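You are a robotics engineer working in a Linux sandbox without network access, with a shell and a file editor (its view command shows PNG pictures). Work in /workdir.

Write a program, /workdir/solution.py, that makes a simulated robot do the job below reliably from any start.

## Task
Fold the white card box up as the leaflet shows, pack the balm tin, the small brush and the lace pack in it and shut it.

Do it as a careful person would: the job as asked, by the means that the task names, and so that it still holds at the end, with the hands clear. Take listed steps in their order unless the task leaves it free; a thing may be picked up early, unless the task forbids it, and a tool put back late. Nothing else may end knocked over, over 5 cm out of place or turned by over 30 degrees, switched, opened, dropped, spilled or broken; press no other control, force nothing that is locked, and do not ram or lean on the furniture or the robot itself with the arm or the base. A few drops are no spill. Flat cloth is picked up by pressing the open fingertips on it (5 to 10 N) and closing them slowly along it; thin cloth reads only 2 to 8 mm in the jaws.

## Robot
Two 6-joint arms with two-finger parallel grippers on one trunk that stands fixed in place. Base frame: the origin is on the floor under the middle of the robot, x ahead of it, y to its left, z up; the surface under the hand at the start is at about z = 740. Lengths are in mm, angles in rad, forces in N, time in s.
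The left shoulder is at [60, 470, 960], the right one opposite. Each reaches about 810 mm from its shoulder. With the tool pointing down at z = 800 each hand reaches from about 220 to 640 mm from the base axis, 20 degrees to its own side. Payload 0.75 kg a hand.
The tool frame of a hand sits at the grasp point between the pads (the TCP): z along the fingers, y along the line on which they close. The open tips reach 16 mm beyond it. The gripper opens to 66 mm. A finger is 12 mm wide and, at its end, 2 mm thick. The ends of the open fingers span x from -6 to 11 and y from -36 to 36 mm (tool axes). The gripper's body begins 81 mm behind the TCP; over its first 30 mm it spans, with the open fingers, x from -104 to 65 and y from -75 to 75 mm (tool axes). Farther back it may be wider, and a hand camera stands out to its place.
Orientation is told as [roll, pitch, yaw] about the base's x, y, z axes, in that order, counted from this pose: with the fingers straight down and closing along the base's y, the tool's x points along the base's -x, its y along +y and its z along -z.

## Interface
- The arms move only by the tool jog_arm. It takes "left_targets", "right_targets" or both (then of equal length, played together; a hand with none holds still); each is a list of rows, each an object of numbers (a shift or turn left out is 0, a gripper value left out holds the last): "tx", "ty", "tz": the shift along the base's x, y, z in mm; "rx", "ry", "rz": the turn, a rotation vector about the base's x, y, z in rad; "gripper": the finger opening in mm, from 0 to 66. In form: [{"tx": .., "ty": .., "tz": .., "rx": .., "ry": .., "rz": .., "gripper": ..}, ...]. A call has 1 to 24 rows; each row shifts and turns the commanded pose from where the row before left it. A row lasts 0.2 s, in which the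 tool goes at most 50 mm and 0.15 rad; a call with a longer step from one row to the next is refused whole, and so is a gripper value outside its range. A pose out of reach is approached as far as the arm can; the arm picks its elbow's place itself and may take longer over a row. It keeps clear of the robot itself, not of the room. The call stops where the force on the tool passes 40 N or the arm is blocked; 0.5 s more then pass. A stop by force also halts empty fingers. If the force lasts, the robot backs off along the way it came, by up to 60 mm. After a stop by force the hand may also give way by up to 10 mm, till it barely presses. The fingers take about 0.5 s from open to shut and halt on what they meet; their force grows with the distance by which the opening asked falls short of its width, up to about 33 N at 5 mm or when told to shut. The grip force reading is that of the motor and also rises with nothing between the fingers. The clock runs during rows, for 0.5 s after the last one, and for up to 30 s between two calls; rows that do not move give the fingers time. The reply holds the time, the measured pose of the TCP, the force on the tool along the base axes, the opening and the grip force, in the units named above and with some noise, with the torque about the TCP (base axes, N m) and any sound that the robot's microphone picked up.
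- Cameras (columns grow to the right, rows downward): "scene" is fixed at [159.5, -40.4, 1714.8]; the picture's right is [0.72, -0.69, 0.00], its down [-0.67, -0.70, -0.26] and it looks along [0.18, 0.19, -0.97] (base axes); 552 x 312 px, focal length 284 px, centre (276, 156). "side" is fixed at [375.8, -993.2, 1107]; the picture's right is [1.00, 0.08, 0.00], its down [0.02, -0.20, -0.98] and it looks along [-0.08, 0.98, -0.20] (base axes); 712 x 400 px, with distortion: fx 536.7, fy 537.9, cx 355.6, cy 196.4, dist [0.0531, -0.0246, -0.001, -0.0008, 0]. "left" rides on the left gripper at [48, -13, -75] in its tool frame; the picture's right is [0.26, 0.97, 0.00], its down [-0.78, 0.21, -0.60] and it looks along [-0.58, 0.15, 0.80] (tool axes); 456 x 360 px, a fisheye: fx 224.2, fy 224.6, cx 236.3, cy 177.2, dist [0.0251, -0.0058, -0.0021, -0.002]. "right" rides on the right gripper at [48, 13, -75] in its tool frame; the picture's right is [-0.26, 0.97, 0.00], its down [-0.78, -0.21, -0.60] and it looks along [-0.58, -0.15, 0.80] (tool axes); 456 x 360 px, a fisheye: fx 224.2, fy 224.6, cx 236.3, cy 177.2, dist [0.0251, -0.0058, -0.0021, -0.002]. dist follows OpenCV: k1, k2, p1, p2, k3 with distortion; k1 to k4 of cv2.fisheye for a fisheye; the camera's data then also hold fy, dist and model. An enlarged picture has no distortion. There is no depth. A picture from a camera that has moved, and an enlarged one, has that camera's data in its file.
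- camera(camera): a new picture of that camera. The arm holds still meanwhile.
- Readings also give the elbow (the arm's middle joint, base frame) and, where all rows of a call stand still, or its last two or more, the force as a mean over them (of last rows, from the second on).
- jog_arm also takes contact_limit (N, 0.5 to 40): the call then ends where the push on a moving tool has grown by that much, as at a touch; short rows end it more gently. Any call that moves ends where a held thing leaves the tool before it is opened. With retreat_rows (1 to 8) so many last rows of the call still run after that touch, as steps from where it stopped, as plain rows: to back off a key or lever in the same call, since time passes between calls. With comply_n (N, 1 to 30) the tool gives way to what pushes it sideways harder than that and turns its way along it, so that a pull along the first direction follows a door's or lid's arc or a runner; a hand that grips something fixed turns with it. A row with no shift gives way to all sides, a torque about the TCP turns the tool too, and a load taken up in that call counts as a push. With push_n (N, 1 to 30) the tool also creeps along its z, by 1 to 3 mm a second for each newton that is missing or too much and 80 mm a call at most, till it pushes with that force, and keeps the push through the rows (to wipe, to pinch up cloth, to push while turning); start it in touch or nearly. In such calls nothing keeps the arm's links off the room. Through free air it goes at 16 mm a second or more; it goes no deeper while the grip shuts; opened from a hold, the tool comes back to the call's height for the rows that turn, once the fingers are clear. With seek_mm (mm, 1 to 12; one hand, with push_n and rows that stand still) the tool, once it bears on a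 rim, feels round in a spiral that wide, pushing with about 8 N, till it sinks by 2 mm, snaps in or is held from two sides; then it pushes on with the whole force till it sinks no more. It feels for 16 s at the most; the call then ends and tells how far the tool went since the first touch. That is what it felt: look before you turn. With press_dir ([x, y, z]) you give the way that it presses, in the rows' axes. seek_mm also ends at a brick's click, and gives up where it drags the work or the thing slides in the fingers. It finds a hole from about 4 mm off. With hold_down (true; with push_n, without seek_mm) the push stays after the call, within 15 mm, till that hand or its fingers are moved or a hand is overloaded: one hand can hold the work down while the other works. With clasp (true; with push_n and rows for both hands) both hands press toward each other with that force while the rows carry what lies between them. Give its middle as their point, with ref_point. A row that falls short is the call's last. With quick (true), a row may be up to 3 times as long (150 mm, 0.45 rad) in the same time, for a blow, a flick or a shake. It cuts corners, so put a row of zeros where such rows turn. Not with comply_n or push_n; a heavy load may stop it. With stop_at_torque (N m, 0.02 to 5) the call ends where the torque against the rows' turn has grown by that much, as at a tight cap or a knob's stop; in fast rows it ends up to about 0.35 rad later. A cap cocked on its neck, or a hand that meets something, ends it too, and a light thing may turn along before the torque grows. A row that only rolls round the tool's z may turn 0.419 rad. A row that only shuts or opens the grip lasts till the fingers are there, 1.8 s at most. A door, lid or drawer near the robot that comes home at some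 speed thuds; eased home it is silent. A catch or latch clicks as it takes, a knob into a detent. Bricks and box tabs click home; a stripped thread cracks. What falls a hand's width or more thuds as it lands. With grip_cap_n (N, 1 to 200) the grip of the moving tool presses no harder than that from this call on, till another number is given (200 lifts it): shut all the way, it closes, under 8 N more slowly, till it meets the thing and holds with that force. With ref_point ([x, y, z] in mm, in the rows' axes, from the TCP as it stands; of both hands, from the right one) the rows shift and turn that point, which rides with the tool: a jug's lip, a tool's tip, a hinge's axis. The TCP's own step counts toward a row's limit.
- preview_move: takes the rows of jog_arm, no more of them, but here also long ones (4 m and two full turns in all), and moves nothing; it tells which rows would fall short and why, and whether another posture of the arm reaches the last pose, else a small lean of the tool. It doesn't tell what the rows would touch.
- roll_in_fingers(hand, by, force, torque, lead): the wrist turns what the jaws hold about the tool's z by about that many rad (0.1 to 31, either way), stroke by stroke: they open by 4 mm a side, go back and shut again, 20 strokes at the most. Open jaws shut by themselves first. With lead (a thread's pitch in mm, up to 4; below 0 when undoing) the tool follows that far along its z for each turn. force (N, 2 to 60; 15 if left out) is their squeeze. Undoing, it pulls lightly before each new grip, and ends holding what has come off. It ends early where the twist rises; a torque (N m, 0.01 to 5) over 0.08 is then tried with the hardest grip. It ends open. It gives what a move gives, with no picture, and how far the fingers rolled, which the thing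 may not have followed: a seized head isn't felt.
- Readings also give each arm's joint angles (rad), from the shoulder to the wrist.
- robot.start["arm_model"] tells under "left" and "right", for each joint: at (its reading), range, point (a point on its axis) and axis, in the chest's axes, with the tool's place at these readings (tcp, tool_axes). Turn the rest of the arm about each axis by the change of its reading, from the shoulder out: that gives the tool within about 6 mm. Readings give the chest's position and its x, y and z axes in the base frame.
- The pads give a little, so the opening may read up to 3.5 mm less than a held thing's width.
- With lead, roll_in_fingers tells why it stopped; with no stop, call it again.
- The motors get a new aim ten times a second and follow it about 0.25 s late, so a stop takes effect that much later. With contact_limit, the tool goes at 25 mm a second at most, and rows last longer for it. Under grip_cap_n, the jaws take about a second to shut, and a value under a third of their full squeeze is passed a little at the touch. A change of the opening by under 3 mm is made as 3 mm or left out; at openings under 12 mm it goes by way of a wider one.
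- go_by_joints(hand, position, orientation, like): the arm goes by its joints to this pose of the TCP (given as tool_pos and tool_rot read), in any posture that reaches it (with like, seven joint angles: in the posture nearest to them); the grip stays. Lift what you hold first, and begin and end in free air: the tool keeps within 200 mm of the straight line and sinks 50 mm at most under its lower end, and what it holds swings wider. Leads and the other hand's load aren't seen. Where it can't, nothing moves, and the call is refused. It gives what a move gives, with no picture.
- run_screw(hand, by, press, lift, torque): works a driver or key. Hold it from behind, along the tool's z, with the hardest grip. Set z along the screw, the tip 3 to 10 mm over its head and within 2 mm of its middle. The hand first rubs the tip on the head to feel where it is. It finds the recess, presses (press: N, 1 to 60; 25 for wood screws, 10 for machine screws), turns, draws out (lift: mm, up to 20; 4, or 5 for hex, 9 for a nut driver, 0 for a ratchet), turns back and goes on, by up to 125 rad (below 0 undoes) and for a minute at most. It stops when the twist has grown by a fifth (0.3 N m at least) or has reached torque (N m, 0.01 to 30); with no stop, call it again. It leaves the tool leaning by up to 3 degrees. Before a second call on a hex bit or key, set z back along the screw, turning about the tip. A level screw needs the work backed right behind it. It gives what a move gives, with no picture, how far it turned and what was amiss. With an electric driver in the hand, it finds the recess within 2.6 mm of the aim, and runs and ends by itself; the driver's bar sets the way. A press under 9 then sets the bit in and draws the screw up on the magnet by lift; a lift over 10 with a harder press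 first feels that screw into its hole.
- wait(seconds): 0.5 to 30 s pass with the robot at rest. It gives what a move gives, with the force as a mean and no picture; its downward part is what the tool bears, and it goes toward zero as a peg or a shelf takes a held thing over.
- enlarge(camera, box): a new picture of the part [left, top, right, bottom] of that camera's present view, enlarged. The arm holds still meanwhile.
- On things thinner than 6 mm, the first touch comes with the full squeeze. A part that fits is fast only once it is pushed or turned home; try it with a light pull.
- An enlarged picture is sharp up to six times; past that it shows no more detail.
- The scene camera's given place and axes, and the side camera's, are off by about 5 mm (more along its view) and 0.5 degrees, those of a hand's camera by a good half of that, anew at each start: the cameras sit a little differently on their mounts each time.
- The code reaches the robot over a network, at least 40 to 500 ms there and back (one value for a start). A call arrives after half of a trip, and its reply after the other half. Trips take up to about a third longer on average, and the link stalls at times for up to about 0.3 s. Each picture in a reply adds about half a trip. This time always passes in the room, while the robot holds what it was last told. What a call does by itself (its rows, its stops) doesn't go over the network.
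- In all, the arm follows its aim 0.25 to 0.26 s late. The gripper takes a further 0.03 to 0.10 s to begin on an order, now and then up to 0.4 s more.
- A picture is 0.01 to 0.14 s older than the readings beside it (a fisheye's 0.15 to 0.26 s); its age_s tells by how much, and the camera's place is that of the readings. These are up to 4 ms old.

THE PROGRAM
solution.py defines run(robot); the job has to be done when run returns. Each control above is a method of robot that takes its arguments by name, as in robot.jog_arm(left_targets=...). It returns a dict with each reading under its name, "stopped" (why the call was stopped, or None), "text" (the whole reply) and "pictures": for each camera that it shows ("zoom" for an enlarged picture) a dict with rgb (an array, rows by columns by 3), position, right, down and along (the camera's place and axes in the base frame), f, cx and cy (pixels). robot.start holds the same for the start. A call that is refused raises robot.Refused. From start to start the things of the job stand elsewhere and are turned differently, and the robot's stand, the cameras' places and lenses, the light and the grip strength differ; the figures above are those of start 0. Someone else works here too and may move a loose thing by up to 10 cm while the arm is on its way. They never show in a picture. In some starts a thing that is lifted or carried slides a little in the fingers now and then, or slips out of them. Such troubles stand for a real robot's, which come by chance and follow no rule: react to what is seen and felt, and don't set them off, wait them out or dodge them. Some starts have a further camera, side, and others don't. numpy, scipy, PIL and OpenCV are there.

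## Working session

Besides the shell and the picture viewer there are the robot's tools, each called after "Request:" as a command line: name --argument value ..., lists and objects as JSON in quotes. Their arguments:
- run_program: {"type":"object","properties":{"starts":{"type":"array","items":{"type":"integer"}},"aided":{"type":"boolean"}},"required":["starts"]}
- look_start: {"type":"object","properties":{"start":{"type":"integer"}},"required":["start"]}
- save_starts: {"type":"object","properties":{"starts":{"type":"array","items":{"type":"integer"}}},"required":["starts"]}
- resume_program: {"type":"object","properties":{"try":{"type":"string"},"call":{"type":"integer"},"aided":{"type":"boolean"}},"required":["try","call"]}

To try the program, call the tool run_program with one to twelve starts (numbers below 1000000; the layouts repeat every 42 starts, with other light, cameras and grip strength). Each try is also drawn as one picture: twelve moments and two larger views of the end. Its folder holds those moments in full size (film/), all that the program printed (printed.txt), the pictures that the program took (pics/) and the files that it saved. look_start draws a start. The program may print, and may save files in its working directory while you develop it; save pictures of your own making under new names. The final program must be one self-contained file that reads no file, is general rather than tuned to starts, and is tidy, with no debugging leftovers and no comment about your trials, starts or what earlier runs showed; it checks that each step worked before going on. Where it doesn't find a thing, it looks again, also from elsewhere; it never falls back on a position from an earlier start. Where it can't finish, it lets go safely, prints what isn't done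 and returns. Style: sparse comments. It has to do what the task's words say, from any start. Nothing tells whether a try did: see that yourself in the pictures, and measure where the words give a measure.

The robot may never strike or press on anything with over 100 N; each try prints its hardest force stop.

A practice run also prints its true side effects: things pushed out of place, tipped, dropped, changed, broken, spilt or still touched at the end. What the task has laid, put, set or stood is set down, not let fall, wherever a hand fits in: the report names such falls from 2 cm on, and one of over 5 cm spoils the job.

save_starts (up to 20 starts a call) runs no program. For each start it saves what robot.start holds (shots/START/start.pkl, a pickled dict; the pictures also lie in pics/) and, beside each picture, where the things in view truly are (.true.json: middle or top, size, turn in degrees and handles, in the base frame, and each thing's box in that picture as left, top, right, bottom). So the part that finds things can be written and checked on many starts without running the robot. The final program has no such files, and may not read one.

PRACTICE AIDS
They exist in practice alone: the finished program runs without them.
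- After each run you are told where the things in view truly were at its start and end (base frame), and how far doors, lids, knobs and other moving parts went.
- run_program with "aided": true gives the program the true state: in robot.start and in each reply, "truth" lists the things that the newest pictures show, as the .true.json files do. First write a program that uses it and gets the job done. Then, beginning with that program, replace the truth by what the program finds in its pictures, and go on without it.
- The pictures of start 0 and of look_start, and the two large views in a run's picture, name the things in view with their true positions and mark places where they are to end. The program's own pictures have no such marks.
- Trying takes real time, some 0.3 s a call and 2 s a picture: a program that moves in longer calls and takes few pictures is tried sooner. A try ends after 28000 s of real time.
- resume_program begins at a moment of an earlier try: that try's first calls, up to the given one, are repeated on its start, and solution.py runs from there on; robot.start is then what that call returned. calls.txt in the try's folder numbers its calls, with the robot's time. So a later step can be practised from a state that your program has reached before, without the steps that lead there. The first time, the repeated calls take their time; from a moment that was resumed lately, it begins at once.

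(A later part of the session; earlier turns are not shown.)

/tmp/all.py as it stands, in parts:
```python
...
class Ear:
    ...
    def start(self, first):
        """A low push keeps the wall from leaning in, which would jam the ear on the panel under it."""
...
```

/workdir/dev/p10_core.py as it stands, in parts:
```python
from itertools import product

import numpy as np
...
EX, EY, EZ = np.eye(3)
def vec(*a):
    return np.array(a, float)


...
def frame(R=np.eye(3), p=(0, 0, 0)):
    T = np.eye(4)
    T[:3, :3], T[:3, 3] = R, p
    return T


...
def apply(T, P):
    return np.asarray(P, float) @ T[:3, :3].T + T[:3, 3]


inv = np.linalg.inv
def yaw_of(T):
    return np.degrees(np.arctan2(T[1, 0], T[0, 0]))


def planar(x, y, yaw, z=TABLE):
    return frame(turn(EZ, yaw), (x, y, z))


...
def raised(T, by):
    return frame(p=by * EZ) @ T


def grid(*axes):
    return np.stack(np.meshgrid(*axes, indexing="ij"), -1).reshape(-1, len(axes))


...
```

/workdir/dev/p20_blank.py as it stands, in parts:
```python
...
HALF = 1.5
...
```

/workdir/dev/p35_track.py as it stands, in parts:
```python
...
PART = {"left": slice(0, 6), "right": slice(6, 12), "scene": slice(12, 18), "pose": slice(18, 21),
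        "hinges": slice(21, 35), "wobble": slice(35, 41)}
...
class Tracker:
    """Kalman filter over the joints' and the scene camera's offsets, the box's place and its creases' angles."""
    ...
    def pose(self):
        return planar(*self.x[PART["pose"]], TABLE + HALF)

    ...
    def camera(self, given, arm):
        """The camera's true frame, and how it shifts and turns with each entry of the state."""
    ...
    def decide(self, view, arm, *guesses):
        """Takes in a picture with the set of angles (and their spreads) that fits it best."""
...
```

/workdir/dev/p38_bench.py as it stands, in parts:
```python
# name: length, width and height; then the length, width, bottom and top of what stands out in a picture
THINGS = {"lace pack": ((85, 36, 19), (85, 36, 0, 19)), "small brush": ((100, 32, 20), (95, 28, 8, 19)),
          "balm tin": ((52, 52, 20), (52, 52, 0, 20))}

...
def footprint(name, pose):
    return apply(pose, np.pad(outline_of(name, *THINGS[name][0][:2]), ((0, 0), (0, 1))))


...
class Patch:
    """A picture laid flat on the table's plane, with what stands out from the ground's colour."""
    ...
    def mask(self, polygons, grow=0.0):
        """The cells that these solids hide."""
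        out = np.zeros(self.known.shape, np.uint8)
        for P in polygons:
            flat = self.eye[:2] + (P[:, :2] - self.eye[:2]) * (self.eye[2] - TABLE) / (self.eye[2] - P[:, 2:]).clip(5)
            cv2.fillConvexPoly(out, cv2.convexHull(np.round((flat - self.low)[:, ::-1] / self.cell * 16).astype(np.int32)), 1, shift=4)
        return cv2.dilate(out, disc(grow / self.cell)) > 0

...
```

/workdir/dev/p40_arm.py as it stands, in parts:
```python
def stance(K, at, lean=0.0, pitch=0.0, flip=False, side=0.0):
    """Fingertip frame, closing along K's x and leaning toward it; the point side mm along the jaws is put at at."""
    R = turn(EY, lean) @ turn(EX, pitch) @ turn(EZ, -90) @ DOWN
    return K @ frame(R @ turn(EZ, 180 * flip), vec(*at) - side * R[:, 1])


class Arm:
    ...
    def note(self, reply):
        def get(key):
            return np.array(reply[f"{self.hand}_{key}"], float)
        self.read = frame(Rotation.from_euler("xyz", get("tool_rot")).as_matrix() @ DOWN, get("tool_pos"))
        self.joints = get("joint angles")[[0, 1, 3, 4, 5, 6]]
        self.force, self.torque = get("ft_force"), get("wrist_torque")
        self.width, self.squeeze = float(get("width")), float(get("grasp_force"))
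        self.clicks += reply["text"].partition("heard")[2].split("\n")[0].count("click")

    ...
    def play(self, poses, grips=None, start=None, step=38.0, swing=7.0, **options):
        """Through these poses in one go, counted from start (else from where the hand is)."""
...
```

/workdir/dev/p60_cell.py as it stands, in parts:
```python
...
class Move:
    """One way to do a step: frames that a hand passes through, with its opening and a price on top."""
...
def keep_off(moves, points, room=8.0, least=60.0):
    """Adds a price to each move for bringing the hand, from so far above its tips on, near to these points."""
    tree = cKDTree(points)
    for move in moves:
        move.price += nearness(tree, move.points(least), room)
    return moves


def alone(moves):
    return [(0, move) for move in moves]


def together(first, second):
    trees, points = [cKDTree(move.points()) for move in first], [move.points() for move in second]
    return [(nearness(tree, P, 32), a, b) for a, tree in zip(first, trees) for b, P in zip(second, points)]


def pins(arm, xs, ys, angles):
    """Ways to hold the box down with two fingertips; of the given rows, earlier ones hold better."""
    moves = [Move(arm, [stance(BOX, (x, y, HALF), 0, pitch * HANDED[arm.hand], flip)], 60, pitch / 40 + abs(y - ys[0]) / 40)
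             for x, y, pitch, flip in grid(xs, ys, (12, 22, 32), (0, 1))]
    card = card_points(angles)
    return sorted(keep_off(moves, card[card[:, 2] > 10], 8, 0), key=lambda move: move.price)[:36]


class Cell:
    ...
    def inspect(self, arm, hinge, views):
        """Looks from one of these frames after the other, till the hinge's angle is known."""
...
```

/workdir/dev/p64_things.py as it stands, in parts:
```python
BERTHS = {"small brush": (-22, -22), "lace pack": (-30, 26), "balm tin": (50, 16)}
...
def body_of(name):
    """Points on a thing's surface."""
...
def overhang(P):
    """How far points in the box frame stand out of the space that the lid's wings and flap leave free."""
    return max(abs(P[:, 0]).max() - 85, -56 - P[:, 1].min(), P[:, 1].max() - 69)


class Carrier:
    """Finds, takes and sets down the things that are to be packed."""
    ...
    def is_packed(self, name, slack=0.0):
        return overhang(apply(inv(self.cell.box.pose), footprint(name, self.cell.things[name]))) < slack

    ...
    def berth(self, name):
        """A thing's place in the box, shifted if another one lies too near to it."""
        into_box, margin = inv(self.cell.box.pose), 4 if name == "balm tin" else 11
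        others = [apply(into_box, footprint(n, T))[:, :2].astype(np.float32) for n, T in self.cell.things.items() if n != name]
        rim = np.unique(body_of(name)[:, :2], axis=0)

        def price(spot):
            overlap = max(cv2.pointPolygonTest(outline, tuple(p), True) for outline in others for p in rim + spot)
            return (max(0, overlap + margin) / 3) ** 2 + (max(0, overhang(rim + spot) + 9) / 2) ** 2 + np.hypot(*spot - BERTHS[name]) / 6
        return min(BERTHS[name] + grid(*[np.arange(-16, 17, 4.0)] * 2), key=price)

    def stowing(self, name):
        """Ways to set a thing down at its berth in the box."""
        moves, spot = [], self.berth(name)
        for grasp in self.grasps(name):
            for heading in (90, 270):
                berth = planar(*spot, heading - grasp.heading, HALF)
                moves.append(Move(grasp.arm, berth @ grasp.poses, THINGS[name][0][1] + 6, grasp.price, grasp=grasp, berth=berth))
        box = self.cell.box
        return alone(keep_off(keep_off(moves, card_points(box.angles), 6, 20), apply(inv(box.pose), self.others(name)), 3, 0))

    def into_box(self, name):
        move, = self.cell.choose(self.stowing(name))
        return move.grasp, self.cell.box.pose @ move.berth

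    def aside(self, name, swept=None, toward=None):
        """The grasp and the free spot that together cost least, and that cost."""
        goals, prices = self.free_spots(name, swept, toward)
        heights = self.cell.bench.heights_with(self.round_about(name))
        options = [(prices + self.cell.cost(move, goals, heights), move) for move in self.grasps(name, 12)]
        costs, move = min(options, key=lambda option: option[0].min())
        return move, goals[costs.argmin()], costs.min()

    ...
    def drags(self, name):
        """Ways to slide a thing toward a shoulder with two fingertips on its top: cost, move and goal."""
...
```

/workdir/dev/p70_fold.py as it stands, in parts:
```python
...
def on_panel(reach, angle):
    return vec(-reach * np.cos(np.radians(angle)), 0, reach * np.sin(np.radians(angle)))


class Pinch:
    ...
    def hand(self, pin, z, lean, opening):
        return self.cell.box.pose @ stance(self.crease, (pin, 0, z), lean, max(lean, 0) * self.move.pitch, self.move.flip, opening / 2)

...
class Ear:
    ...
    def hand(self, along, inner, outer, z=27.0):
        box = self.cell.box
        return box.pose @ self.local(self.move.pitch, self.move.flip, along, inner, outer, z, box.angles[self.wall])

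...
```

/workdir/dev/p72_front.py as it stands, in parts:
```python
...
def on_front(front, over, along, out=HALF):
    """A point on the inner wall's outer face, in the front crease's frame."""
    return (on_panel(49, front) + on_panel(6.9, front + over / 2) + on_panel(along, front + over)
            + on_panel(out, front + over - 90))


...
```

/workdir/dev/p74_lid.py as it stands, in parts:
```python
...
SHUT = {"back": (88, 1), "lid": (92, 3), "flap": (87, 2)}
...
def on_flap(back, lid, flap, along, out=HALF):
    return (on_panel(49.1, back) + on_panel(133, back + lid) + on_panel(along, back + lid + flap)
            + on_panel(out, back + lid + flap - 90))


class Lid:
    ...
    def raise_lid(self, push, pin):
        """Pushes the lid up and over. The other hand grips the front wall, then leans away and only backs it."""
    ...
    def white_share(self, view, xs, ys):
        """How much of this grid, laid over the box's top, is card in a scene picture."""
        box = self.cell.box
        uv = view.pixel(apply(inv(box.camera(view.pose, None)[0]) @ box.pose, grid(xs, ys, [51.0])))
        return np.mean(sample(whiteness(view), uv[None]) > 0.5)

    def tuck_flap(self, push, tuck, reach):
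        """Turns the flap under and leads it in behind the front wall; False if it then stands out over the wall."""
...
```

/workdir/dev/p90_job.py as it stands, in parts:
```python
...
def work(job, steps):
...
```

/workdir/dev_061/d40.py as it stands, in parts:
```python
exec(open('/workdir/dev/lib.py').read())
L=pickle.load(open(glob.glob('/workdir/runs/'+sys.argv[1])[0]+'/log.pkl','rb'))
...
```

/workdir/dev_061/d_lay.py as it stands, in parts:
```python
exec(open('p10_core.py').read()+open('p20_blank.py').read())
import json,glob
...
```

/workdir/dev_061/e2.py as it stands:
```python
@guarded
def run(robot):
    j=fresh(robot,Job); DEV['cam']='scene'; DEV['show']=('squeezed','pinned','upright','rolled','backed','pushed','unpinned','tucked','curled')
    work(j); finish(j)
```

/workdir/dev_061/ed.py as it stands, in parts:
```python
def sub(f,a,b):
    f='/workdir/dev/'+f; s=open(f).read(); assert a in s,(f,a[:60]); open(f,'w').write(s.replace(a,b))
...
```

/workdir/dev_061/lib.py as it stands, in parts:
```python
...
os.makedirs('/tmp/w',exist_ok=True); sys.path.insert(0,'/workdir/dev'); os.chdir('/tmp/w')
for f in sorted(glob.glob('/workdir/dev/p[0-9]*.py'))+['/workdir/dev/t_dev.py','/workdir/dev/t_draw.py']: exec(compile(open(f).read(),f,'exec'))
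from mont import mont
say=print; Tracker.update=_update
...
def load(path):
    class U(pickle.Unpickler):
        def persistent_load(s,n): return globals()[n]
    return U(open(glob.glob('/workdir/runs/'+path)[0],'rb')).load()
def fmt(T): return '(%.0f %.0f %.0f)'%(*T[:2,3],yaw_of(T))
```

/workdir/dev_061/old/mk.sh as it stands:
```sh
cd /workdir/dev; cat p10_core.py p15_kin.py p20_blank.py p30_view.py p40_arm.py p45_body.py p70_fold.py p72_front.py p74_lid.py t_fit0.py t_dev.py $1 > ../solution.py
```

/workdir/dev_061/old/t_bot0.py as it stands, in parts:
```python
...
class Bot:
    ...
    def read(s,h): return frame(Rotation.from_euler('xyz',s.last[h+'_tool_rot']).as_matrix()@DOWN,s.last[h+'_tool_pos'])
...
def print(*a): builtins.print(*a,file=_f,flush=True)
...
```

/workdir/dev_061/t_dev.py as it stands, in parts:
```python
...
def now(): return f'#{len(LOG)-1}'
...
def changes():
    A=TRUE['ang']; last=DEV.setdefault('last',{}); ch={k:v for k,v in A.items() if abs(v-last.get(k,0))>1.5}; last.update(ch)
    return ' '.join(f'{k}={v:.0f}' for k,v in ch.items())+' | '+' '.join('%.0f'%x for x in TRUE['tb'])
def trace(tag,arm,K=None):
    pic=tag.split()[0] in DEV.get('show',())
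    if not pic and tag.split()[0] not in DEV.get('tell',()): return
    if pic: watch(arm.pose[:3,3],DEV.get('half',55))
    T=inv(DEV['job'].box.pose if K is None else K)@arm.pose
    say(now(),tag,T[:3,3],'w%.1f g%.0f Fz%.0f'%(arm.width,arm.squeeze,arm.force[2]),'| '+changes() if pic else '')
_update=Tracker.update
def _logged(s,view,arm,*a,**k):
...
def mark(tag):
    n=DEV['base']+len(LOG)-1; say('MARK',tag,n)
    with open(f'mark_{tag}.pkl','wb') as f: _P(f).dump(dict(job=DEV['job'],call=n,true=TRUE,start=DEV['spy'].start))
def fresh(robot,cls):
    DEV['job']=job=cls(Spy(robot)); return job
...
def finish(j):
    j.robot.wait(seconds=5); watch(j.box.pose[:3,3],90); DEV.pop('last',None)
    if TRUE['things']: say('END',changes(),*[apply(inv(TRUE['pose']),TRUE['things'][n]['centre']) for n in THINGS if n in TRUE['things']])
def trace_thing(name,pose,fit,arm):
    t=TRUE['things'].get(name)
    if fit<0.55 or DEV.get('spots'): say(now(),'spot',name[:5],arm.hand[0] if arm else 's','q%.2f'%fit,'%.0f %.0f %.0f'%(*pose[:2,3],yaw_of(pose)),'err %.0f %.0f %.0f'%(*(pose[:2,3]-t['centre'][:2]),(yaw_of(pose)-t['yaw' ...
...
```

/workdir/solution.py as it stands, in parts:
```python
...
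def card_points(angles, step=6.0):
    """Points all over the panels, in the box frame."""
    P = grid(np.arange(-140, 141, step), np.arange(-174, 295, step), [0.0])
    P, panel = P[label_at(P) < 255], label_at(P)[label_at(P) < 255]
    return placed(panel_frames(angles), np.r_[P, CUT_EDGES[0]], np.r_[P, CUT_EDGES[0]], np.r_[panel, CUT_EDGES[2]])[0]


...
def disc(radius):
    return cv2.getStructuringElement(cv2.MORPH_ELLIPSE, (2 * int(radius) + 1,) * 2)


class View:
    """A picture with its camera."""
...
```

```bash
cd /workdir/dev; cat > chk.py <<'E'
import ast,sys,re,builtins
src=open(sys.argv[1]).read(); t=ast.parse(src)
top=set()
for n in t.body:
    for m in ([n] if isinstance(n,(ast.FunctionDef,ast.ClassDef)) else ast.walk(n)):
        if isinstance(m,(ast.FunctionDef,ast.ClassDef)): top.add(m.name)
        elif isinstance(m,ast.Name) and isinstance(m.ctx,ast.Store): top.add(m.id)
        elif isinstance(m,ast.alias): top.add(m.asname or m.name)
loads=[m.id for m in ast.walk(t) if isinstance(m,ast.Name) and isinstance(m.ctx,ast.Load)]
attrs={m.attr for m in ast.walk(t) if isinstance(m,ast.Attribute) and isinstance(m.ctx,ast.Load)}
print('unused top',sorted(top-set(loads)))
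print('unused methods',[f.name for c in t.body if isinstance(c,ast.ClassDef) for f in c.body if isinstance(f,ast.FunctionDef) and f.name not in attrs and f.name[0]!='_'])
print('unused attrs',{m.attr for m in ast.walk(t) if isinstance(m,ast.Attribute) and isinstance(m.ctx,ast.Store)}-attrs)
fs=[n for n in t.body if isinstance(n,ast.FunctionDef)]+[f for c in t.body if isinstance(c,ast.ClassDef) for f in c.body if isinstance(f,ast.FunctionDef)]
for f in fs:
    st={m.id for m in ast.walk(f) if isinstance(m,ast.Name) and isinstance(m.ctx,ast.Store)}|{a.arg for a in ast.walk(f) if isinstance(a,ast.arg)}|{m.name for m in ast.walk(f) if isinstance(m,(ast.FunctionDef,ast.ExceptHandler)) and m is not f}
    ld={m.id for m in ast.walk(f) if isinstance(m,ast.Name) and isinstance(m.ctx,ast.Load)}
    if st-ld-{'_','self',None}: print(f.name,'unused',st-ld-{'_','self',None})
    if ld-st-top-set(dir(builtins)): print(f.name,'UNDEFINED',ld-st-top-set(dir(builtins)))
print([i+1 for i,l in enumerate(src.split('\n')) if len(l)>130])
print('blank runs',[src[:m.start()].count('\n')+1 for m in re.finditer(r'\n{4,}',src)])
E
python3 chk.py /tmp/all.py; awk 'length>130' /tmp/all.py
```

```text
unused top ['run']
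unused methods []
unused attrs {'torque'}
[500, 624, 1109, 1242, 1281, 1300, 1512, 1558, 1568, 1579, 1847]
blank runs []
            for angle in np.arange(max(-15 if "ear" in name else -1, start[name] - 3 * spread), min(115, start[name] + 3 * spread), 2.5):
            cv2.fillConvexPoly(out, cv2.convexHull(np.round((flat - self.low)[:, ::-1] / self.cell * 16).astype(np.int32)), 1, shift=4)
        total += ((bench.front + 70 - spots[:, 0]).clip(0) / 5) ** 2 + 1.5 + np.linalg.norm(spots[:, :2] - spots[0, :2], axis=1) / 200
        for patch.known, ground, settle, lift in ((table, table & bare, patch.on_table, 0), (inside, inside, patch.on_card, 2 * HALF)):
                moves = [Move(arm, [stance(planar(0, 0, heading, 0), (0, 0, 1 + abs(lean) / 2 + abs(pitch) / 12), lean, pitch)], 60,
            return (max(0, overlap + margin) / 3) ** 2 + (max(0, overhang(rim + spot) + 9) / 2) ** 2 + np.hypot(*spot - BERTHS[name]) / 6
        return self.cell.box.pose @ stance(self.crease, (pin, 0, z), lean, max(lean, 0) * self.move.pitch, self.move.flip, opening / 2)
        poses = [self.hand(pin, 1.5 + 6 * (k / len(openings)) ** 2, lean * (1 - 0.7 * k / len(openings)), w) for k, w in enumerate(openings)]
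            cell.inspect(self.move.arm, self.name, [stance(self.crease, (x, 0, 100), flip=self.move.flip) @ frame(p=60 * EX) for x in (55, -60)])
            self.move.arm.play([self.hand(60 + on_panel(self.width, first)[0], z, 0, 66) for z in (95, on_panel(self.width, first)[2] + 25)])
        lifts = self.moves(self.cell.left, ((on_flap(0, 0, 60, 18), -30), (on_flap(45, 0, 45, 18), 0), (on_flap(85, 0, 22, 18), 17)), 20)
```

```bash
cd /workdir/dev; cat > /tmp/e.py <<'E'
exec(open('/workdir/dev/ed.py').read())
sub('p40_arm.py','self.force, self.torque = get("ft_force"), get("wrist_torque")\n        self.width, self.squeeze = float(get("width")), float(get("grasp_force"))','self.force, self.width, self.squeeze = get("ft_force"), float(get("width")), float(get("grasp_force"))')
sub('p35_track.py','''            for angle in np.arange(max(-15 if "ear" in name else -1, start[name] - 3 * spread), min(115, start[name] + 3 * spread), 2.5):
''','''            lowest = max(-15 if "ear" in name else -1, start[name] - 3 * spread)
            for angle in np.arange(lowest, min(115, start[name] + 3 * spread), 2.5):
''')
sub('p38_bench.py','''            cv2.fillConvexPoly(out, cv2.convexHull(np.round((flat - self.low)[:, ::-1] / self.cell * 16).astype(np.int32)), 1, shift=4)
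''','''            corners = np.round((flat - self.low)[:, ::-1] / self.cell * 16).astype(np.int32)
            cv2.fillConvexPoly(out, cv2.convexHull(corners), 1, shift=4)
''')
sub('p60_cell.py','''        total += ((bench.front + 70 - spots[:, 0]).clip(0) / 5) ** 2 + 1.5 + np.linalg.norm(spots[:, :2] - spots[0, :2], axis=1) / 200
''','''        total += ((bench.front + 70 - spots[:, 0]).clip(0) / 5) ** 2
        total += 1.5 + np.linalg.norm(spots[:, :2] - spots[0, :2], axis=1) / 200
''')
sub('p64_things.py','''        for patch.known, ground, settle, lift in ((table, table & bare, patch.on_table, 0), (inside, inside, patch.on_card, 2 * HALF)):
            if ground.sum() > 200:
''','''        for area, ground, settle, lift in ((table, table & bare, patch.on_table, 0),
                                           (inside, inside, patch.on_card, 2 * HALF)):
            if ground.sum() > 200:
                patch.known = area
''')
sub('p64_things.py','''                moves = [Move(arm, [stance(planar(0, 0, heading, 0), (0, 0, 1 + abs(lean) / 2 + abs(pitch) / 12), lean, pitch)], 60,
                              (lean / 7) ** 2 + (pitch / 22) ** 2, heading=heading) for heading in headings]
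''','''                at, price = (1 + abs(lean) / 2 + abs(pitch) / 12) * EZ, (lean / 7) ** 2 + (pitch / 22) ** 2
                moves = [Move(arm, [stance(planar(0, 0, heading, 0), at, lean, pitch)], 60, price, heading=heading)
                         for heading in headings]
''')
sub('p64_things.py','''            return (max(0, overlap + margin) / 3) ** 2 + (max(0, overhang(rim + spot) + 9) / 2) ** 2 + np.hypot(*spot - BERTHS[name]) / 6
''','''            crowding = (max(0, overlap + margin) / 3) ** 2 + (max(0, overhang(rim + spot) + 9) / 2) ** 2
            return crowding + np.linalg.norm(spot - BERTHS[name]) / 6
''')
sub('p70_fold.py','''        return self.cell.box.pose @ stance(self.crease, (pin, 0, z), lean, max(lean, 0) * self.move.pitch, self.move.flip, opening / 2)
''','''        pitch = max(lean, 0) * self.move.pitch
        return self.cell.box.pose @ stance(self.crease, (pin, 0, z), lean, pitch, self.move.flip, opening / 2)
''')
sub('p70_fold.py','''        poses = [self.hand(pin, 1.5 + 6 * (k / len(openings)) ** 2, lean * (1 - 0.7 * k / len(openings)), w) for k, w in enumerate(openings)]
''','''        shares = np.arange(len(openings)) / len(openings)
        poses = [self.hand(pin, 1.5 + 6 * share ** 2, lean * (1 - 0.7 * share), w) for share, w in zip(shares, openings)]
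''')
sub('p70_fold.py','''            cell.inspect(self.move.arm, self.name, [stance(self.crease, (x, 0, 100), flip=self.move.flip) @ frame(p=60 * EX) for x in (55, -60)])
''','''            views = [stance(self.crease, (x, 0, 100), flip=self.move.flip) @ frame(p=60 * EX) for x in (55, -60)]
            cell.inspect(self.move.arm, self.name, views)
''')
sub('p70_fold.py','''            self.move.arm.play([self.hand(60 + on_panel(self.width, first)[0], z, 0, 66) for z in (95, on_panel(self.width, first)[2] + 25)])
''','''            edge = on_panel(self.width, first)
            self.move.arm.play([self.hand(60 + edge[0], z, 0, 66) for z in (95, edge[2] + 25)])
''')
sub('p74_lid.py','''        lifts = self.moves(self.cell.left, ((on_flap(0, 0, 60, 18), -30), (on_flap(45, 0, 45, 18), 0), (on_flap(85, 0, 22, 18), 17)), 20)
''','''        steps = ((on_flap(0, 0, 60, 18), -30), (on_flap(45, 0, 45, 18), 0), (on_flap(85, 0, 22, 18), 17))
        lifts = self.moves(self.cell.left, steps, 20)
''')
E
python3 /tmp/e.py; awk 'length>124 {print FILENAME": "$0}' p[0-9]*.py
```

```text
p35_track.py:             a, b, c, d = (cv2.warpAffine(self.white, np.c_[np.eye(2), by], (view.w, view.h), borderMode=cv2.BORDER_REPLICATE)
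p38_bench.py:         girth = cv2.dilate(cv2.distanceTransform((~flat).astype(np.uint8), cv2.DIST_L2, 5), disc(24 / self.cell)) * self.cell
p60_cell.py:         half = min(across / np.linalg.norm(whole.pose[:3, 3] - middle) * whole.focal[0], whole.h) / 2 * vec(whole.w / whole.h, 1)
p60_cell.py:         return View(self.robot.enlarge(camera="scene", box=[int(v) for v in (*corner, *corner + 2 * half)])["pictures"]["zoom"])
p60_cell.py:             views = ((0, 70, 180, 0, 0, 0), (30, -10, 120, 35, 25, 0), (-20, 130, 130, -30, -20, 15), (0, 120, 130, 110, 0, -20),
p60_cell.py:             moves = [Move(self.left, [stance(planar(0, 0, heading, HALF), 0 * EZ, 0, pitch)], 66, abs(pitch) / 30, wall=None)
p64_things.py:         patch = Patch(view, cell.box.camera(view.pose, arm)[0], near[:2] - reach - 70, near[:2] + reach + 70, 1 + reach / 150)
p64_things.py:         table, inside = seen & (room > 0) & ~patch.mask([floor] + walls, 4), seen & patch.mask([floor]) & ~patch.mask(walls, 2)
p64_things.py:         others = [apply(into_box, footprint(n, T))[:, :2].astype(np.float32) for n, T in self.cell.things.items() if n != name]
p64_things.py:                 moves.append(Move(grasp.arm, berth @ grasp.poses, THINGS[name][0][1] + 6, grasp.price, grasp=grasp, berth=berth))
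p64_things.py:         return alone(keep_off(keep_off(moves, card_points(box.angles), 6, 20), apply(inv(box.pose), self.others(name)), 3, 0))
p70_fold.py:                        (pitch / 20) ** 2, pitch=pitch, flip=flip) for pitch, flip in grid(-self.end * vec(0, 12, 24), (0, 1))]
p70_fold.py:         return together(sweeps, pins(arm.other, (0, -25 * self.side), (-10, -25, -98) if self.end > 0 else (20, 35, 50), angles))
p72_front.py:                 ((-66, 0, 22), -24), ((0, 0, 78), -8), ((-74, 0, 62), -33, 54), ((-5, 0, 70), -45, 54), ((33, 0, 40), -20, 36),
p72_front.py:             at = on_front(angle, over + share * (60 - over), 30 + 8 * share) if over < 70 else on_panel(36, angle) + (35, 0, 37)
p74_lid.py:         moves = [Move(arm, [], opening, (pitch / 14) ** 2, pitch=pitch, flip=flip) for pitch, flip in grid((0, -14, 14), (0, 1))]
p74_lid.py:         tuck.arm.play([raised(tuck.arm.pose @ frame(p=-back * EZ), up) for back, up in ((8, 3), (30, 8), (45, 35))], step=10)
p74_lid.py:         if self.raise_lid(push, tuck) and any(self.tuck_flap(push, tuck, reach) for reach in (28, 34)) and push.arm.force[2] < 16:
p74_lid.py:             if box.decide(above, None, SHUT) and self.white_share(above, np.arange(-74, 75, 4.0), np.arange(-52, 61, 4.0)) > 0.94:
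p90_job.py: BENDS = {"sideL": (81, 150), "sideR": (81, 150), "wingL": (88, 175), "wingR": (88, 175), "flap": (48, 120), "inner": (46, 110)}
```

```bash
cd /workdir/dev; cat > /tmp/e.py <<'E'
exec(open('/workdir/dev/ed.py').read())
sub('p35_track.py','''            a, b, c, d = (cv2.warpAffine(self.white, np.c_[np.eye(2), by], (view.w, view.h), borderMode=cv2.BORDER_REPLICATE)
                          for by in (n + t, n - t, t - n, -t - n))
''','''            a, b, c, d = (cv2.warpAffine(self.white, np.c_[np.eye(2), by], (view.w, view.h),
                                         borderMode=cv2.BORDER_REPLICATE) for by in (n + t, n - t, t - n, -t - n))
''')
sub('p38_bench.py','''        girth = cv2.dilate(cv2.distanceTransform((~flat).astype(np.uint8), cv2.DIST_L2, 5), disc(24 / self.cell)) * self.cell
''','''        inward = cv2.distanceTransform((~flat).astype(np.uint8), cv2.DIST_L2, 5)
        girth = cv2.dilate(inward, disc(24 / self.cell)) * self.cell
''')
sub('p60_cell.py','''        half = min(across / np.linalg.norm(whole.pose[:3, 3] - middle) * whole.focal[0], whole.h) / 2 * vec(whole.w / whole.h, 1)
''','''        rows = min(across / np.linalg.norm(whole.pose[:3, 3] - middle) * whole.focal[0], whole.h)
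        half = rows / 2 * vec(whole.w / whole.h, 1)
''')
sub('p60_cell.py','''        return View(self.robot.enlarge(camera="scene", box=[int(v) for v in (*corner, *corner + 2 * half)])["pictures"]["zoom"])
''','''        part = [int(v) for v in (*corner, *corner + 2 * half)]
        return View(self.robot.enlarge(camera="scene", box=part)["pictures"]["zoom"])
''')
sub('p60_cell.py','''(-20, 130, 130, -30, -20, 15), (0, 120, 130, 110, 0, -20),
                     (0, 0,''','''(-20, 130, 130, -30, -20, 15),
                     (0, 120, 130, 110, 0, -20), (0, 0,''')
sub('p60_cell.py','''0 * EZ, 0, pitch)], 66, abs(pitch) / 30, wall=None)
                     for heading''','''0 * EZ, 0, pitch)], 66, abs(pitch) / 30,
                          wall=None) for heading''')
sub('p64_things.py','''        patch = Patch(view, cell.box.camera(view.pose, arm)[0], near[:2] - reach - 70, near[:2] + reach + 70, 1 + reach / 150)
''','''        camera, _ = cell.box.camera(view.pose, arm)
        patch = Patch(view, camera, near[:2] - reach - 70, near[:2] + reach + 70, 1 + reach / 150)
''')
sub('p64_things.py','''        table, inside = seen & (room > 0) & ~patch.mask([floor] + walls, 4), seen & patch.mask([floor]) & ~patch.mask(walls, 2)
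''','''        table = seen & (room > 0) & ~patch.mask([floor] + walls, 4)
        inside = seen & patch.mask([floor]) & ~patch.mask(walls, 2)
''')
sub('p64_things.py','''        into_box, margin = inv(self.cell.box.pose), 4 if name == "balm tin" else 11
        others = [apply(into_box, footprint(n, T))[:, :2].astype(np.float32) for n, T in self.cell.things.items() if n != name]
        rim = np.unique(body_of(name)[:, :2], axis=0)
''','''        others = [footprint(n, inv(self.cell.box.pose) @ T)[:, :2].astype(np.float32)
                  for n, T in self.cell.things.items() if n != name]
        rim, margin = np.unique(body_of(name)[:, :2], axis=0), 4 if name == "balm tin" else 11
''')
sub('p64_things.py','''        moves, spot = [], self.berth(name)
''','''        box, moves, spot, opening = self.cell.box, [], self.berth(name), THINGS[name][0][1] + 6
''')
sub('p64_things.py','''berth @ grasp.poses, THINGS[name][0][1] + 6, grasp.price, grasp=grasp, berth=berth))
        box = self.cell.box
        return alone(keep_off(keep_off(moves, card_points(box.angles), 6, 20), apply(inv(box.pose), self.others(name)), 3, 0))
''','''berth @ grasp.poses, opening, grasp.price, grasp=grasp, berth=berth))
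        keep_off(moves, card_points(box.angles), 6, 20)
        return alone(keep_off(moves, apply(inv(box.pose), self.others(name)), 3, 0))
''')
sub('p70_fold.py','''                       (pitch / 20) ** 2, pitch=pitch, flip=flip) for pitch, flip in grid(-self.end * vec(0, 12, 24), (0, 1))]
        return together(sweeps, pins(arm.other, (0, -25 * self.side), (-10, -25, -98) if self.end > 0 else (20, 35, 50), angles))
''','''                       (pitch / 20) ** 2, pitch=pitch, flip=flip)
                  for pitch, flip in grid(-self.end * vec(0, 12, 24), (0, 1))]
        rows = (-10, -25, -98) if self.end > 0 else (20, 35, 50)
        return together(sweeps, pins(arm.other, (0, -25 * self.side), rows, angles))
''')
sub('p72_front.py','''((-5, 0, 70), -45, 54), ((33, 0, 40), -20, 36),
                ((8.5,''','''((-5, 0, 70), -45, 54),
                ((33, 0, 40), -20, 36), ((8.5,''')
sub('p72_front.py','''            at = on_front(angle, over + share * (60 - over), 30 + 8 * share) if over < 70 else on_panel(36, angle) + (35, 0, 37)
            return at, np.interp(share, (0, 0.7), (-33 if over < 70 else -45, -45)), 54
''','''            if over >= 70:
                return on_panel(36, angle) + (35, 0, 37), -45, 54
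            return on_front(angle, over + share * (60 - over), 30 + 8 * share), np.interp(share, (0, 0.7), (-33, -45)), 54
''')
sub('p74_lid.py','''pitch=pitch, flip=flip) for pitch, flip in grid((0, -14, 14), (0, 1))]''','''pitch=pitch, flip=flip)
                 for pitch, flip in grid((0, -14, 14), (0, 1))]''')
sub('p74_lid.py','''        tuck.arm.play([raised(tuck.arm.pose @ frame(p=-back * EZ), up) for back, up in ((8, 3), (30, 8), (45, 35))], step=10)
''','''        way_out = [raised(tuck.arm.pose @ frame(p=-back * EZ), up) for back, up in ((8, 3), (30, 8), (45, 35))]
        tuck.arm.play(way_out, step=10)
''')
sub('p74_lid.py','''        if self.raise_lid(push, tuck) and any(self.tuck_flap(push, tuck, reach) for reach in (28, 34)) and push.arm.force[2] < 16:
''','''        tucked = self.raise_lid(push, tuck) and any(self.tuck_flap(push, tuck, reach) for reach in (28, 34))
        if tucked and push.arm.force[2] < 16:
''')
sub('p74_lid.py','''            if box.decide(above, None, SHUT) and self.white_share(above, np.arange(-74, 75, 4.0), np.arange(-52, 61, 4.0)) > 0.94:
''','''            fits = box.decide(above, None, SHUT)
            if fits and self.white_share(above, np.arange(-74, 75, 4.0), np.arange(-52, 61, 4.0)) > 0.94:
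''')
sub('p90_job.py','''"wingR": (88, 175), "flap": (48, 120), "inner": (46, 110)}''','''"wingR": (88, 175),
         "flap": (48, 120), "inner": (46, 110)}''')
sub('p10_core.py','from itertools import product\n','''"""Folds a card box from its flat blank, packs a brush, a lace pack and a tin in it, and shuts it.

Lengths are in mm, angles in degrees (those of the joints in rad), and frames are 4 x 4 matrices.
"""
from itertools import product
''')
E
python3 /tmp/e.py; tail -c 60 p70_fold.py | od -c | tail -3
cat > mkf.py <<'E'
import glob
parts=[open(f).read().strip('\n') for f in sorted(glob.glob('/workdir/dev/p[0-9]*.py'))]
open('/workdir/dev/final.py','w').write('\n\n\n'.join(parts)+'\n')
E
python3 mkf.py; python3 chk.py final.py; wc final.py
cat > mk.sh <<'E'
cd /workdir/dev; python3 mkf.py; cat final.py t_dev.py $1 > ../solution.py; python3 -m py_compile ../solution.py
E
python3 - <<'E'
s=open('/workdir/dev/t_dev.py').read()
i=s.index('def trace(tag'); j=s.index('_update=Tracker.update')
s=s[:i]+s[j:]
i=s.index('def trace_thing'); j=s.index('def fmt(')
s=s[:i]+'''def hook(cls,name,after):
    f=getattr(cls,name)
    def g(s,*a,**k):
        n=now(); r=f(s,*a,**k); after(s,a,r,n); return r
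    setattr(cls,name,g)
def tell(cls,*names):
    for name in names: hook(cls,name,lambda s,a,r,n,name=name: say(n,now(),name,getattr(s,'name',''),*[x for x in a if isinstance(x,str)],'' if r is None else r,'|',changes()))
def where(name):
    t=TRUE['things'].get(name); return t and (apply(inv(TRUE['pose']),t['centre']).round(),round(t['yaw']-yaw_of(TRUE['pose'])),round(t['tilt']))
_find=Patch.find
def _f2(s,*a):
    r=_find(s,*a); DEV['q']=max(DEV.get('q',0),r[1]); return r
Patch.find=_f2
def _spotted(s,a,r,n):
    q=DEV.pop('q',0); t=TRUE['things'].get(a[0]); P=s.cell.things[a[0]]
    if q<0.6 or t and np.hypot(*(P[:2,3]-t['centre'][:2]))>12: say(now(),'spot',a[0][:5],a[2].hand[0] if a[2] else 's',a[3],'q%.2f'%q,fmt(P),'err %.0f %.0f'%(*(P[:2,3]-t['centre'][:2]),) if t else '')
def _round(s,a,r,n): DEV.setdefault('rounds',[n]).append('%.0f'%s.angle)
def _folded(s,a,r,n): say(s.name,*DEV.pop('rounds',[]),'-> %.0f'%r,now(),'|',changes()); mark(s.name)
def _brought(s,a,r,n): say(n,now(),'bring',a[0].hand[0],r,'dz %.0f'%(a[0].pose[2,3]-a[1][2,3]))
hook(Carrier,'spot',_spotted); hook(Pinch,'lift',_round); hook(Pinch,'bend',_round); hook(Pinch,'fold',_folded)
hook(Carrier,'bring',_brought); hook(Carrier,'carry',lambda s,a,r,n: say(n,now(),'carry',a[0],r,where(a[0]),'|',changes()))
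hook(Cell,'shift',lambda s,a,r,n: say(n,now(),'shift',fmt(a[0]),'|',changes())); hook(Ear,'fold',lambda s,a,r,n: mark(s.name))
hook(Job,'let_go',lambda s,a,r,n: say('STUCK',traceback.format_exc()[-700:]))
tell(Ear,'start','sweep'); tell(Front,'lift_wall','raise_wall','roll_over','lock'); tell(Cell,'seen_by_hand')
tell(Lid,'draw_up','raise_lid','tuck_flap','seat','angle_seen')
def _marked(step,tag):
    def g(job): step(job); mark(tag)
    return g
STEPS=[(_marked(step,tag),what) for (step,what),tag in zip(STEPS,'cal bent ears front stood packed shut'.split())]
'''+s[j:]
open('/workdir/dev/t_dev.py','w').write(s)
open('/workdir/dev/e2.py','w').write('''@guarded
def run(robot):
    j=fresh(robot,Job); DEV['cam']='scene'
    work(j,STEPS); finish(j)
''')
E
sh mk.sh e2.py; grep -n "_f\b" t_dev.py
cat > d50.py <<'E'
exec(open('/workdir/dev/lib.py').read())
j=load('061_start26/mark_stood.pkl')['job']; c=Carrier(j)
for a in j.arms: a.offsets=j.box.x[PART[a.hand]]
t=time.time(); print([c.berth(n) for n in BERTHS],time.time()-t)
put=lambda n,x,y,a: j.things.__setitem__(n,j.box.pose@planar(x,y,a,HALF))
t=time.time(); m,g,cost=c.aside('lace pack',toward=j.box.pose[:2,3]); print(fmt(g),cost,time.time()-t, min(d[0] for d in c.drags('lace pack')))
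t=time.time(); m,g=c.into_box('small brush'); print(fmt(g),time.time()-t)
put('small brush',-22,-22,0); print(c.berth('lace pack')); put('lace pack',-30,26,0); print(c.berth('balm tin'),c.berth('small brush'),c.is_packed('lace pack'),c.is_packed('balm tin'))
put('small brush',8,-16,13); print(c.berth('lace pack'),c.berth('balm tin'))
put('small brush',-5,-19,0); print(c.berth('lace pack'),c.berth('balm tin'))
put('small brush',-22,-10,0); print(c.berth('lace pack'),c.berth('balm tin'))
E
python3 d50.py
```

```text
0000040                                                   c   e   l   l
0000060   .   u   n   p   i   n   (   p   i   n   )  \n
0000074
unused top ['run']
unused methods []
unused attrs set()
[]
blank runs []
  2234  13399 109790 final.py
4:_f=open('out.txt','w')
5:def say(*a): builtins.print(*a,file=_f,flush=True)
[array([-22., -22.]), array([-30.,  26.]), array([50., 16.])] 0.03710150718688965
(370 -148 0) 4.853405482538846 0.6812520027160645 1.4251968808898947
(351 -24 0) 0.31082606315612793
[-30.  26.]
[50. 16.] [-22. -22.] True False
[-30.  30.] [38. 32.]
[-30.  26.] [50. 24.]
[-30.  34.] [50. 24.]
```

Request:
run_program --starts '[42,52,54,75,76,78,79,80,56,59,66,68]' --aided true

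```text
start 42: the program ran to its end; ended at 2385 s after 2062 calls; force stops 3, the hardest at 42 N; side effects: none; picture: runs/062_start42/film.png
truly, at the start (base frame, mm): white card box middle [341.0, 210.0, 741.0], turned -23.0 degrees; balm tin middle [292.0, -71.0, 750.0], turned 72.0 degrees; white card box inside top [341.0, 212.0, 743.0], turned -23.0 degrees; small brush middle [418.0, -101.0, 750.0], turned -133.0 degrees; lace pack middle [518.0, 9.0, 749.0], turned 121.0 degrees; blue cream dauber middle [320.0, -285.0, 769.0], turned -90.0 degrees; black cream dauber middle [395.0, -285.0, 769.0], turned -90.0 degrees; white card box back wall middle [378.0, 298.0, 741.0], turned to -0.0 degrees (shut 90.0, open 0.0); white card box inner wall middle [281.0, 71.0, 741.0], turned to -0.0 degrees (shut 90.0, open 0.0); white card box right front ear middle [409.0, 75.0, 741.0], turned to -0.0 degrees (shut 90.0, open 0.0); white card box right side middle [447.0, 164.0, 741.0], turned to 0.0 degrees (shut 90.0, open 0.0); white card box right back ear middle [485.0, 252.0, 741.0], turned to 0.0 degrees (shut 90.0, open 0.0); white card box wall top middle [292.0, 96.0, 741.0], turned to -0.0 degrees (shut 90.0, open 0.0); white cream dauber middle [470.0, -285.0, 769.0], turned -90.0 degrees; white card box left side middle [234.0, 256.0, 741.0], turned to 0.0 degrees (shut 90.0, open 0.0); white card box front wall middle [303.0, 121.0, 741.0], turned to -0.0 degrees (shut 90.0, open 0.0)
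truly, at the end (base frame, mm): white card box middle [365.0, -16.0, 741.0], turned -16.0 degrees; balm tin middle [420.0, -12.0, 753.0], turned -79.0 degrees; white card box inside top [365.0, -14.0, 743.0], turned -16.0 degrees; small brush middle [338.0, -29.0, 753.0], turned 168.0 degrees; lace pack middle [343.0, 18.0, 752.0], turned -16.0 degrees; brown cream jar middle [320.0, -355.0, 760.0], turned -90.0 degrees; white cream jar middle [395.0, -355.0, 760.0], turned -90.0 degrees; blue cream dauber middle [320.0, -285.0, 769.0], turned -90.0 degrees; black cream dauber middle [395.0, -285.0, 769.0], turned -90.0 degrees; black cream jar middle [470.0, -355.0, 760.0], turned -90.0 degrees
truly, parts that move: white card box back wall turns from 90 (shut) to 0 (open) degrees: -0 at the start, -0.9 to 90.5 on the way, 87.4 at the end; white card box inner wall turns from 90 (shut) to 0 (open) degrees: -0 at the start, -0.6 to 126.5 on the way, 102 at the end; white card box right front ear turns from 90 (shut) to 0 (open) degrees: -0 at the start, -8.9 to 168.7 on the way, 89.6 at the end; white card box right side turns from 90 (shut) to 0 (open) degrees: 0 at the start, 0 to 138.9 on the way, 89.4 at the end; white card box right back ear turns from 90 (shut) to 0 (open) degrees: 0 at the start, -8.9 to 165.9 on the way, 89.4 at the end; white card box wall top turns from 90 (shut) to 0 (open) degrees: -0 at the start, -2.2 to 82.2 on the way, 76.9 at the end; white card box left side turns from 90 (shut) to 0 (open) degrees: 0 at the start, 0 to 142.4 on the way, 89.4 at the end; white card box front wall turns from 90 (shut) to 0 (open) degrees: -0 at the start, -0.3 to 90.6 on the way, 89.6 at the end
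The box is folded, packed and shut.

start 52: the program ran to its end; ended at 2117 s after 1804 calls; force stops 4, the hardest at 40 N; side effects: none; picture: runs/062_start52/film.png
truly, at the start (base frame, mm): white card box middle [388.0, 174.0, 741.0], turned 35.0 degrees; balm tin middle [462.0, -94.0, 750.0], turned -35.0 degrees; white card box inside top [387.0, 175.0, 743.0], turned 35.0 degrees; small brush middle [313.0, -168.0, 750.0], turned 164.0 degrees; lace pack middle [619.0, -117.0, 749.0], turned -173.0 degrees; blue cream dauber middle [320.0, -285.0, 769.0], turned -90.0 degrees; black cream dauber middle [395.0, -285.0, 769.0], turned -90.0 degrees; white card box left front ear middle [349.0, 27.0, 741.0], turned to -0.0 degrees (shut 90.0, open 0.0); white cream dauber middle [470.0, -285.0, 769.0], turned -90.0 degrees; brown cream jar middle [320.0, -355.0, 760.0], turned -90.0 degrees; white cream jar middle [395.0, -355.0, 760.0], turned -90.0 degrees; white card box left side middle [293.0, 106.0, 741.0], turned to -0.0 degrees (shut 90.0, open 0.0); white card box left back ear middle [238.0, 185.0, 741.0], turned to 0.0 degrees (shut 90.0, open 0.0); black cream jar middle [470.0, -355.0, 760.0], turned -90.0 degrees; white card box inner wall middle [475.0, 50.0, 741.0], turned to 0.0 degrees (shut 90.0, open 0.0); brown cream dauber middle [545.0, -285.0, 769.0], turned -90.0 degrees
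truly, at the end (base frame, mm): white card box middle [307.0, -63.0, 741.0], turned 0.0 degrees; balm tin middle [356.0, -44.0, 753.0], turned 159.0 degrees; white card box inside top [307.0, -61.0, 743.0], turned 0.0 degrees; small brush middle [283.0, -82.0, 753.0], turned 0.0 degrees; lace pack middle [280.0, -32.0, 752.0], turned 0.0 degrees; brown cream jar middle [320.0, -355.0, 760.0], turned -90.0 degrees; white cream jar middle [395.0, -355.0, 760.0], turned -90.0 degrees; blue cream dauber middle [320.0, -285.0, 769.0], turned -90.0 degrees; black cream dauber middle [395.0, -285.0, 769.0], turned -90.0 degrees; black cream jar middle [470.0, -355.0, 760.0], turned -90.0 degrees; white cream dauber middle [470.0, -285.0, 769.0], turned -90.0 degrees
truly, parts that move: white card box left front ear turns from 90 (shut) to 0 (open) degrees: -0 at the start, -19.8 to 165.6 on the way, 89.6 at the end; white card box left side turns from 90 (shut) to 0 (open) degrees: -0 at the start, -0 to 143.4 on the way, 89.5 at the end; white card box left back ear turns from 90 (shut) to 0 (open) degrees: 0 at the start, -19.8 to 164.4 on the way, 90.6 at the end; white card box inner wall turns from 90 (shut) to 0 (open) degrees: 0 at the start, -3 to 128.1 on the way, 102.5 at the end; white card box wall top turns from 90 (shut) to 0 (open) degrees: 0 at the start, -3 to 81.5 on the way, 76.4 at the end; white card box lid flap turns from 90 (shut) to 0 (open) degrees: 0 at the start, 0 to 126.7 on the way, 87 at the end; white card box right lid wing turns from 90 (shut) to 0 (open) degrees: 0 at the start, 0 to 168.2 on the way, 91.5 at the end; white card box lid turns from 90 (shut) to 0 (open) degrees: 0 at the start, -0.3 to 93 on the way, 93 at the end
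The box is folded, packed and shut.

start 54: the program ran to its end; ended at 2237 s after 1994 calls; force stops 8, the hardest at 40 N; side effects: none; picture: runs/062_start54/film.png
truly, at the start (base frame, mm): white card box middle [392.0, 300.0, 741.0], turned -7.0 degrees; balm tin middle [303.0, -1.0, 750.0], turned -113.0 degrees; white card box inside top [392.0, 302.0, 743.0], turned -7.0 degrees; small brush middle [383.0, -189.0, 750.0], turned -138.0 degrees; lace pack middle [504.0, -46.0, 749.0], turned 39.0 degrees; white card box back wall middle [403.0, 396.0, 741.0], turned to -0.0 degrees (shut 90.0, open 0.0); white card box lid middle [414.0, 486.0, 741.0], turned to 0.0 degrees (shut 90.0, open 0.0); white card box right back ear middle [519.0, 381.0, 741.0], turned to 0.0 degrees (shut 90.0, open 0.0); white card box right lid wing middle [519.0, 476.0, 741.0], turned to 0.0 degrees (shut 90.0, open 0.0); white card box right side middle [508.0, 286.0, 741.0], turned to 0.0 degrees (shut 90.0, open 0.0); white card box left back ear middle [288.0, 409.0, 741.0], turned to 0.0 degrees (shut 90.0, open 0.0); white card box left lid wing middle [310.0, 501.0, 741.0], turned to 0.0 degrees (shut 90.0, open 0.0); white card box left side middle [277.0, 314.0, 741.0], turned to 0.0 degrees (shut 90.0, open 0.0); white card box lid flap middle [424.0, 572.0, 741.0], turned to 0.0 degrees (shut 90.0, open 0.0); white card box front wall middle [381.0, 204.0, 741.0], turned to -0.0 degrees (shut 90.0, open 0.0); white card box inner wall middle [374.0, 149.0, 741.0], turned to 0.0 degrees (shut 90.0, open 0.0)
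truly, at the end (base frame, mm): white card box middle [361.0, -23.0, 741.0], turned -1.0 degrees; balm tin middle [411.0, -5.0, 753.0], turned 116.0 degrees; white card box inside top [361.0, -21.0, 743.0], turned -1.0 degrees; small brush middle [339.0, -45.0, 753.0], turned 1.0 degrees; lace pack middle [333.0, 6.0, 752.0], turned 3.0 degrees; brown cream jar middle [320.0, -355.0, 760.0], turned -90.0 degrees; white cream jar middle [395.0, -355.0, 760.0], turned -90.0 degrees; blue cream dauber middle [320.0, -285.0, 769.0], turned -90.0 degrees; black cream dauber middle [395.0, -285.0, 769.0], turned -90.0 degrees; black cream jar middle [470.0, -355.0, 760.0], turned -90.0 degrees
truly, parts that move: white card box back wall turns from 90 (shut) to 0 (open) degrees: -0 at the start, -0.8 to 90.6 on the way, 89.6 at the end; white card box lid turns from 90 (shut) to 0 (open) degrees: 0 at the start, -0.2 to 91.8 on the way, 91.8 at the end; white card box right back ear turns from 90 (shut) to 0 (open) degrees: 0 at the start, -5.7 to 172 on the way, 94 at the end; white card box right lid wing turns from 90 (shut) to 0 (open) degrees: 0 at the start, 0 to 160.5 on the way, 87.8 at the end; white card box right side turns from 90 (shut) to 0 (open) degrees: 0 at the start, 0 to 137.3 on the way, 89.4 at the end; white card box left back ear turns from 90 (shut) to 0 (open) degrees: 0 at the start, -23.8 to 165.1 on the way, 89.6 at the end; white card box left lid wing turns from 90 (shut) to 0 (open) degrees: 0 at the start, 0 to 172 on the way, 95.4 at the end; white card box left side turns from 90 (shut) to 0 (open) degrees: 0 at the start, 0 to 144.9 on the way, 89.3 at the end
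The box is folded, packed and shut.

start 75: the program ran to its end; ended at 2284 s after 1804 calls; force stops 1, the hardest at 40 N; side effects: none; picture: runs/062_start75/film.png
truly, at the start (base frame, mm): white card box middle [520.0, 335.0, 741.0], turned 7.0 degrees; balm tin middle [362.0, 137.0, 750.0], turned -19.0 degrees; white card box inside top [520.0, 336.0, 743.0], turned 7.0 degrees; small brush middle [402.0, -18.0, 750.0], turned 136.0 degrees; lace pack middle [507.0, -107.0, 749.0], turned -5.0 degrees; white card box left side middle [405.0, 321.0, 741.0], turned to 0.0 degrees (shut 90.0, open 0.0); white card box left back ear middle [393.0, 416.0, 741.0], turned to 0.0 degrees (shut 90.0, open 0.0); blue cream dauber middle [420.0, -185.0, 769.0], turned -90.0 degrees; white card box left front ear middle [417.0, 224.0, 741.0], turned to -0.0 degrees (shut 90.0, open 0.0); black cream dauber middle [495.0, -185.0, 769.0], turned -90.0 degrees; white card box left lid wing middle [392.0, 511.0, 741.0], turned to 0.0 degrees (shut 90.0, open 0.0); brown cream jar middle [420.0, -255.0, 760.0], turned -90.0 degrees; white card box back wall middle [508.0, 430.0, 741.0], turned to -0.0 degrees (shut 90.0, open 0.0); white cream jar middle [495.0, -255.0, 760.0], turned -90.0 degrees; white cream dauber middle [570.0, -185.0, 769.0], turned -90.0 degrees; white card box front wall middle [532.0, 239.0, 741.0], turned to -0.0 degrees (shut 90.0, open 0.0)
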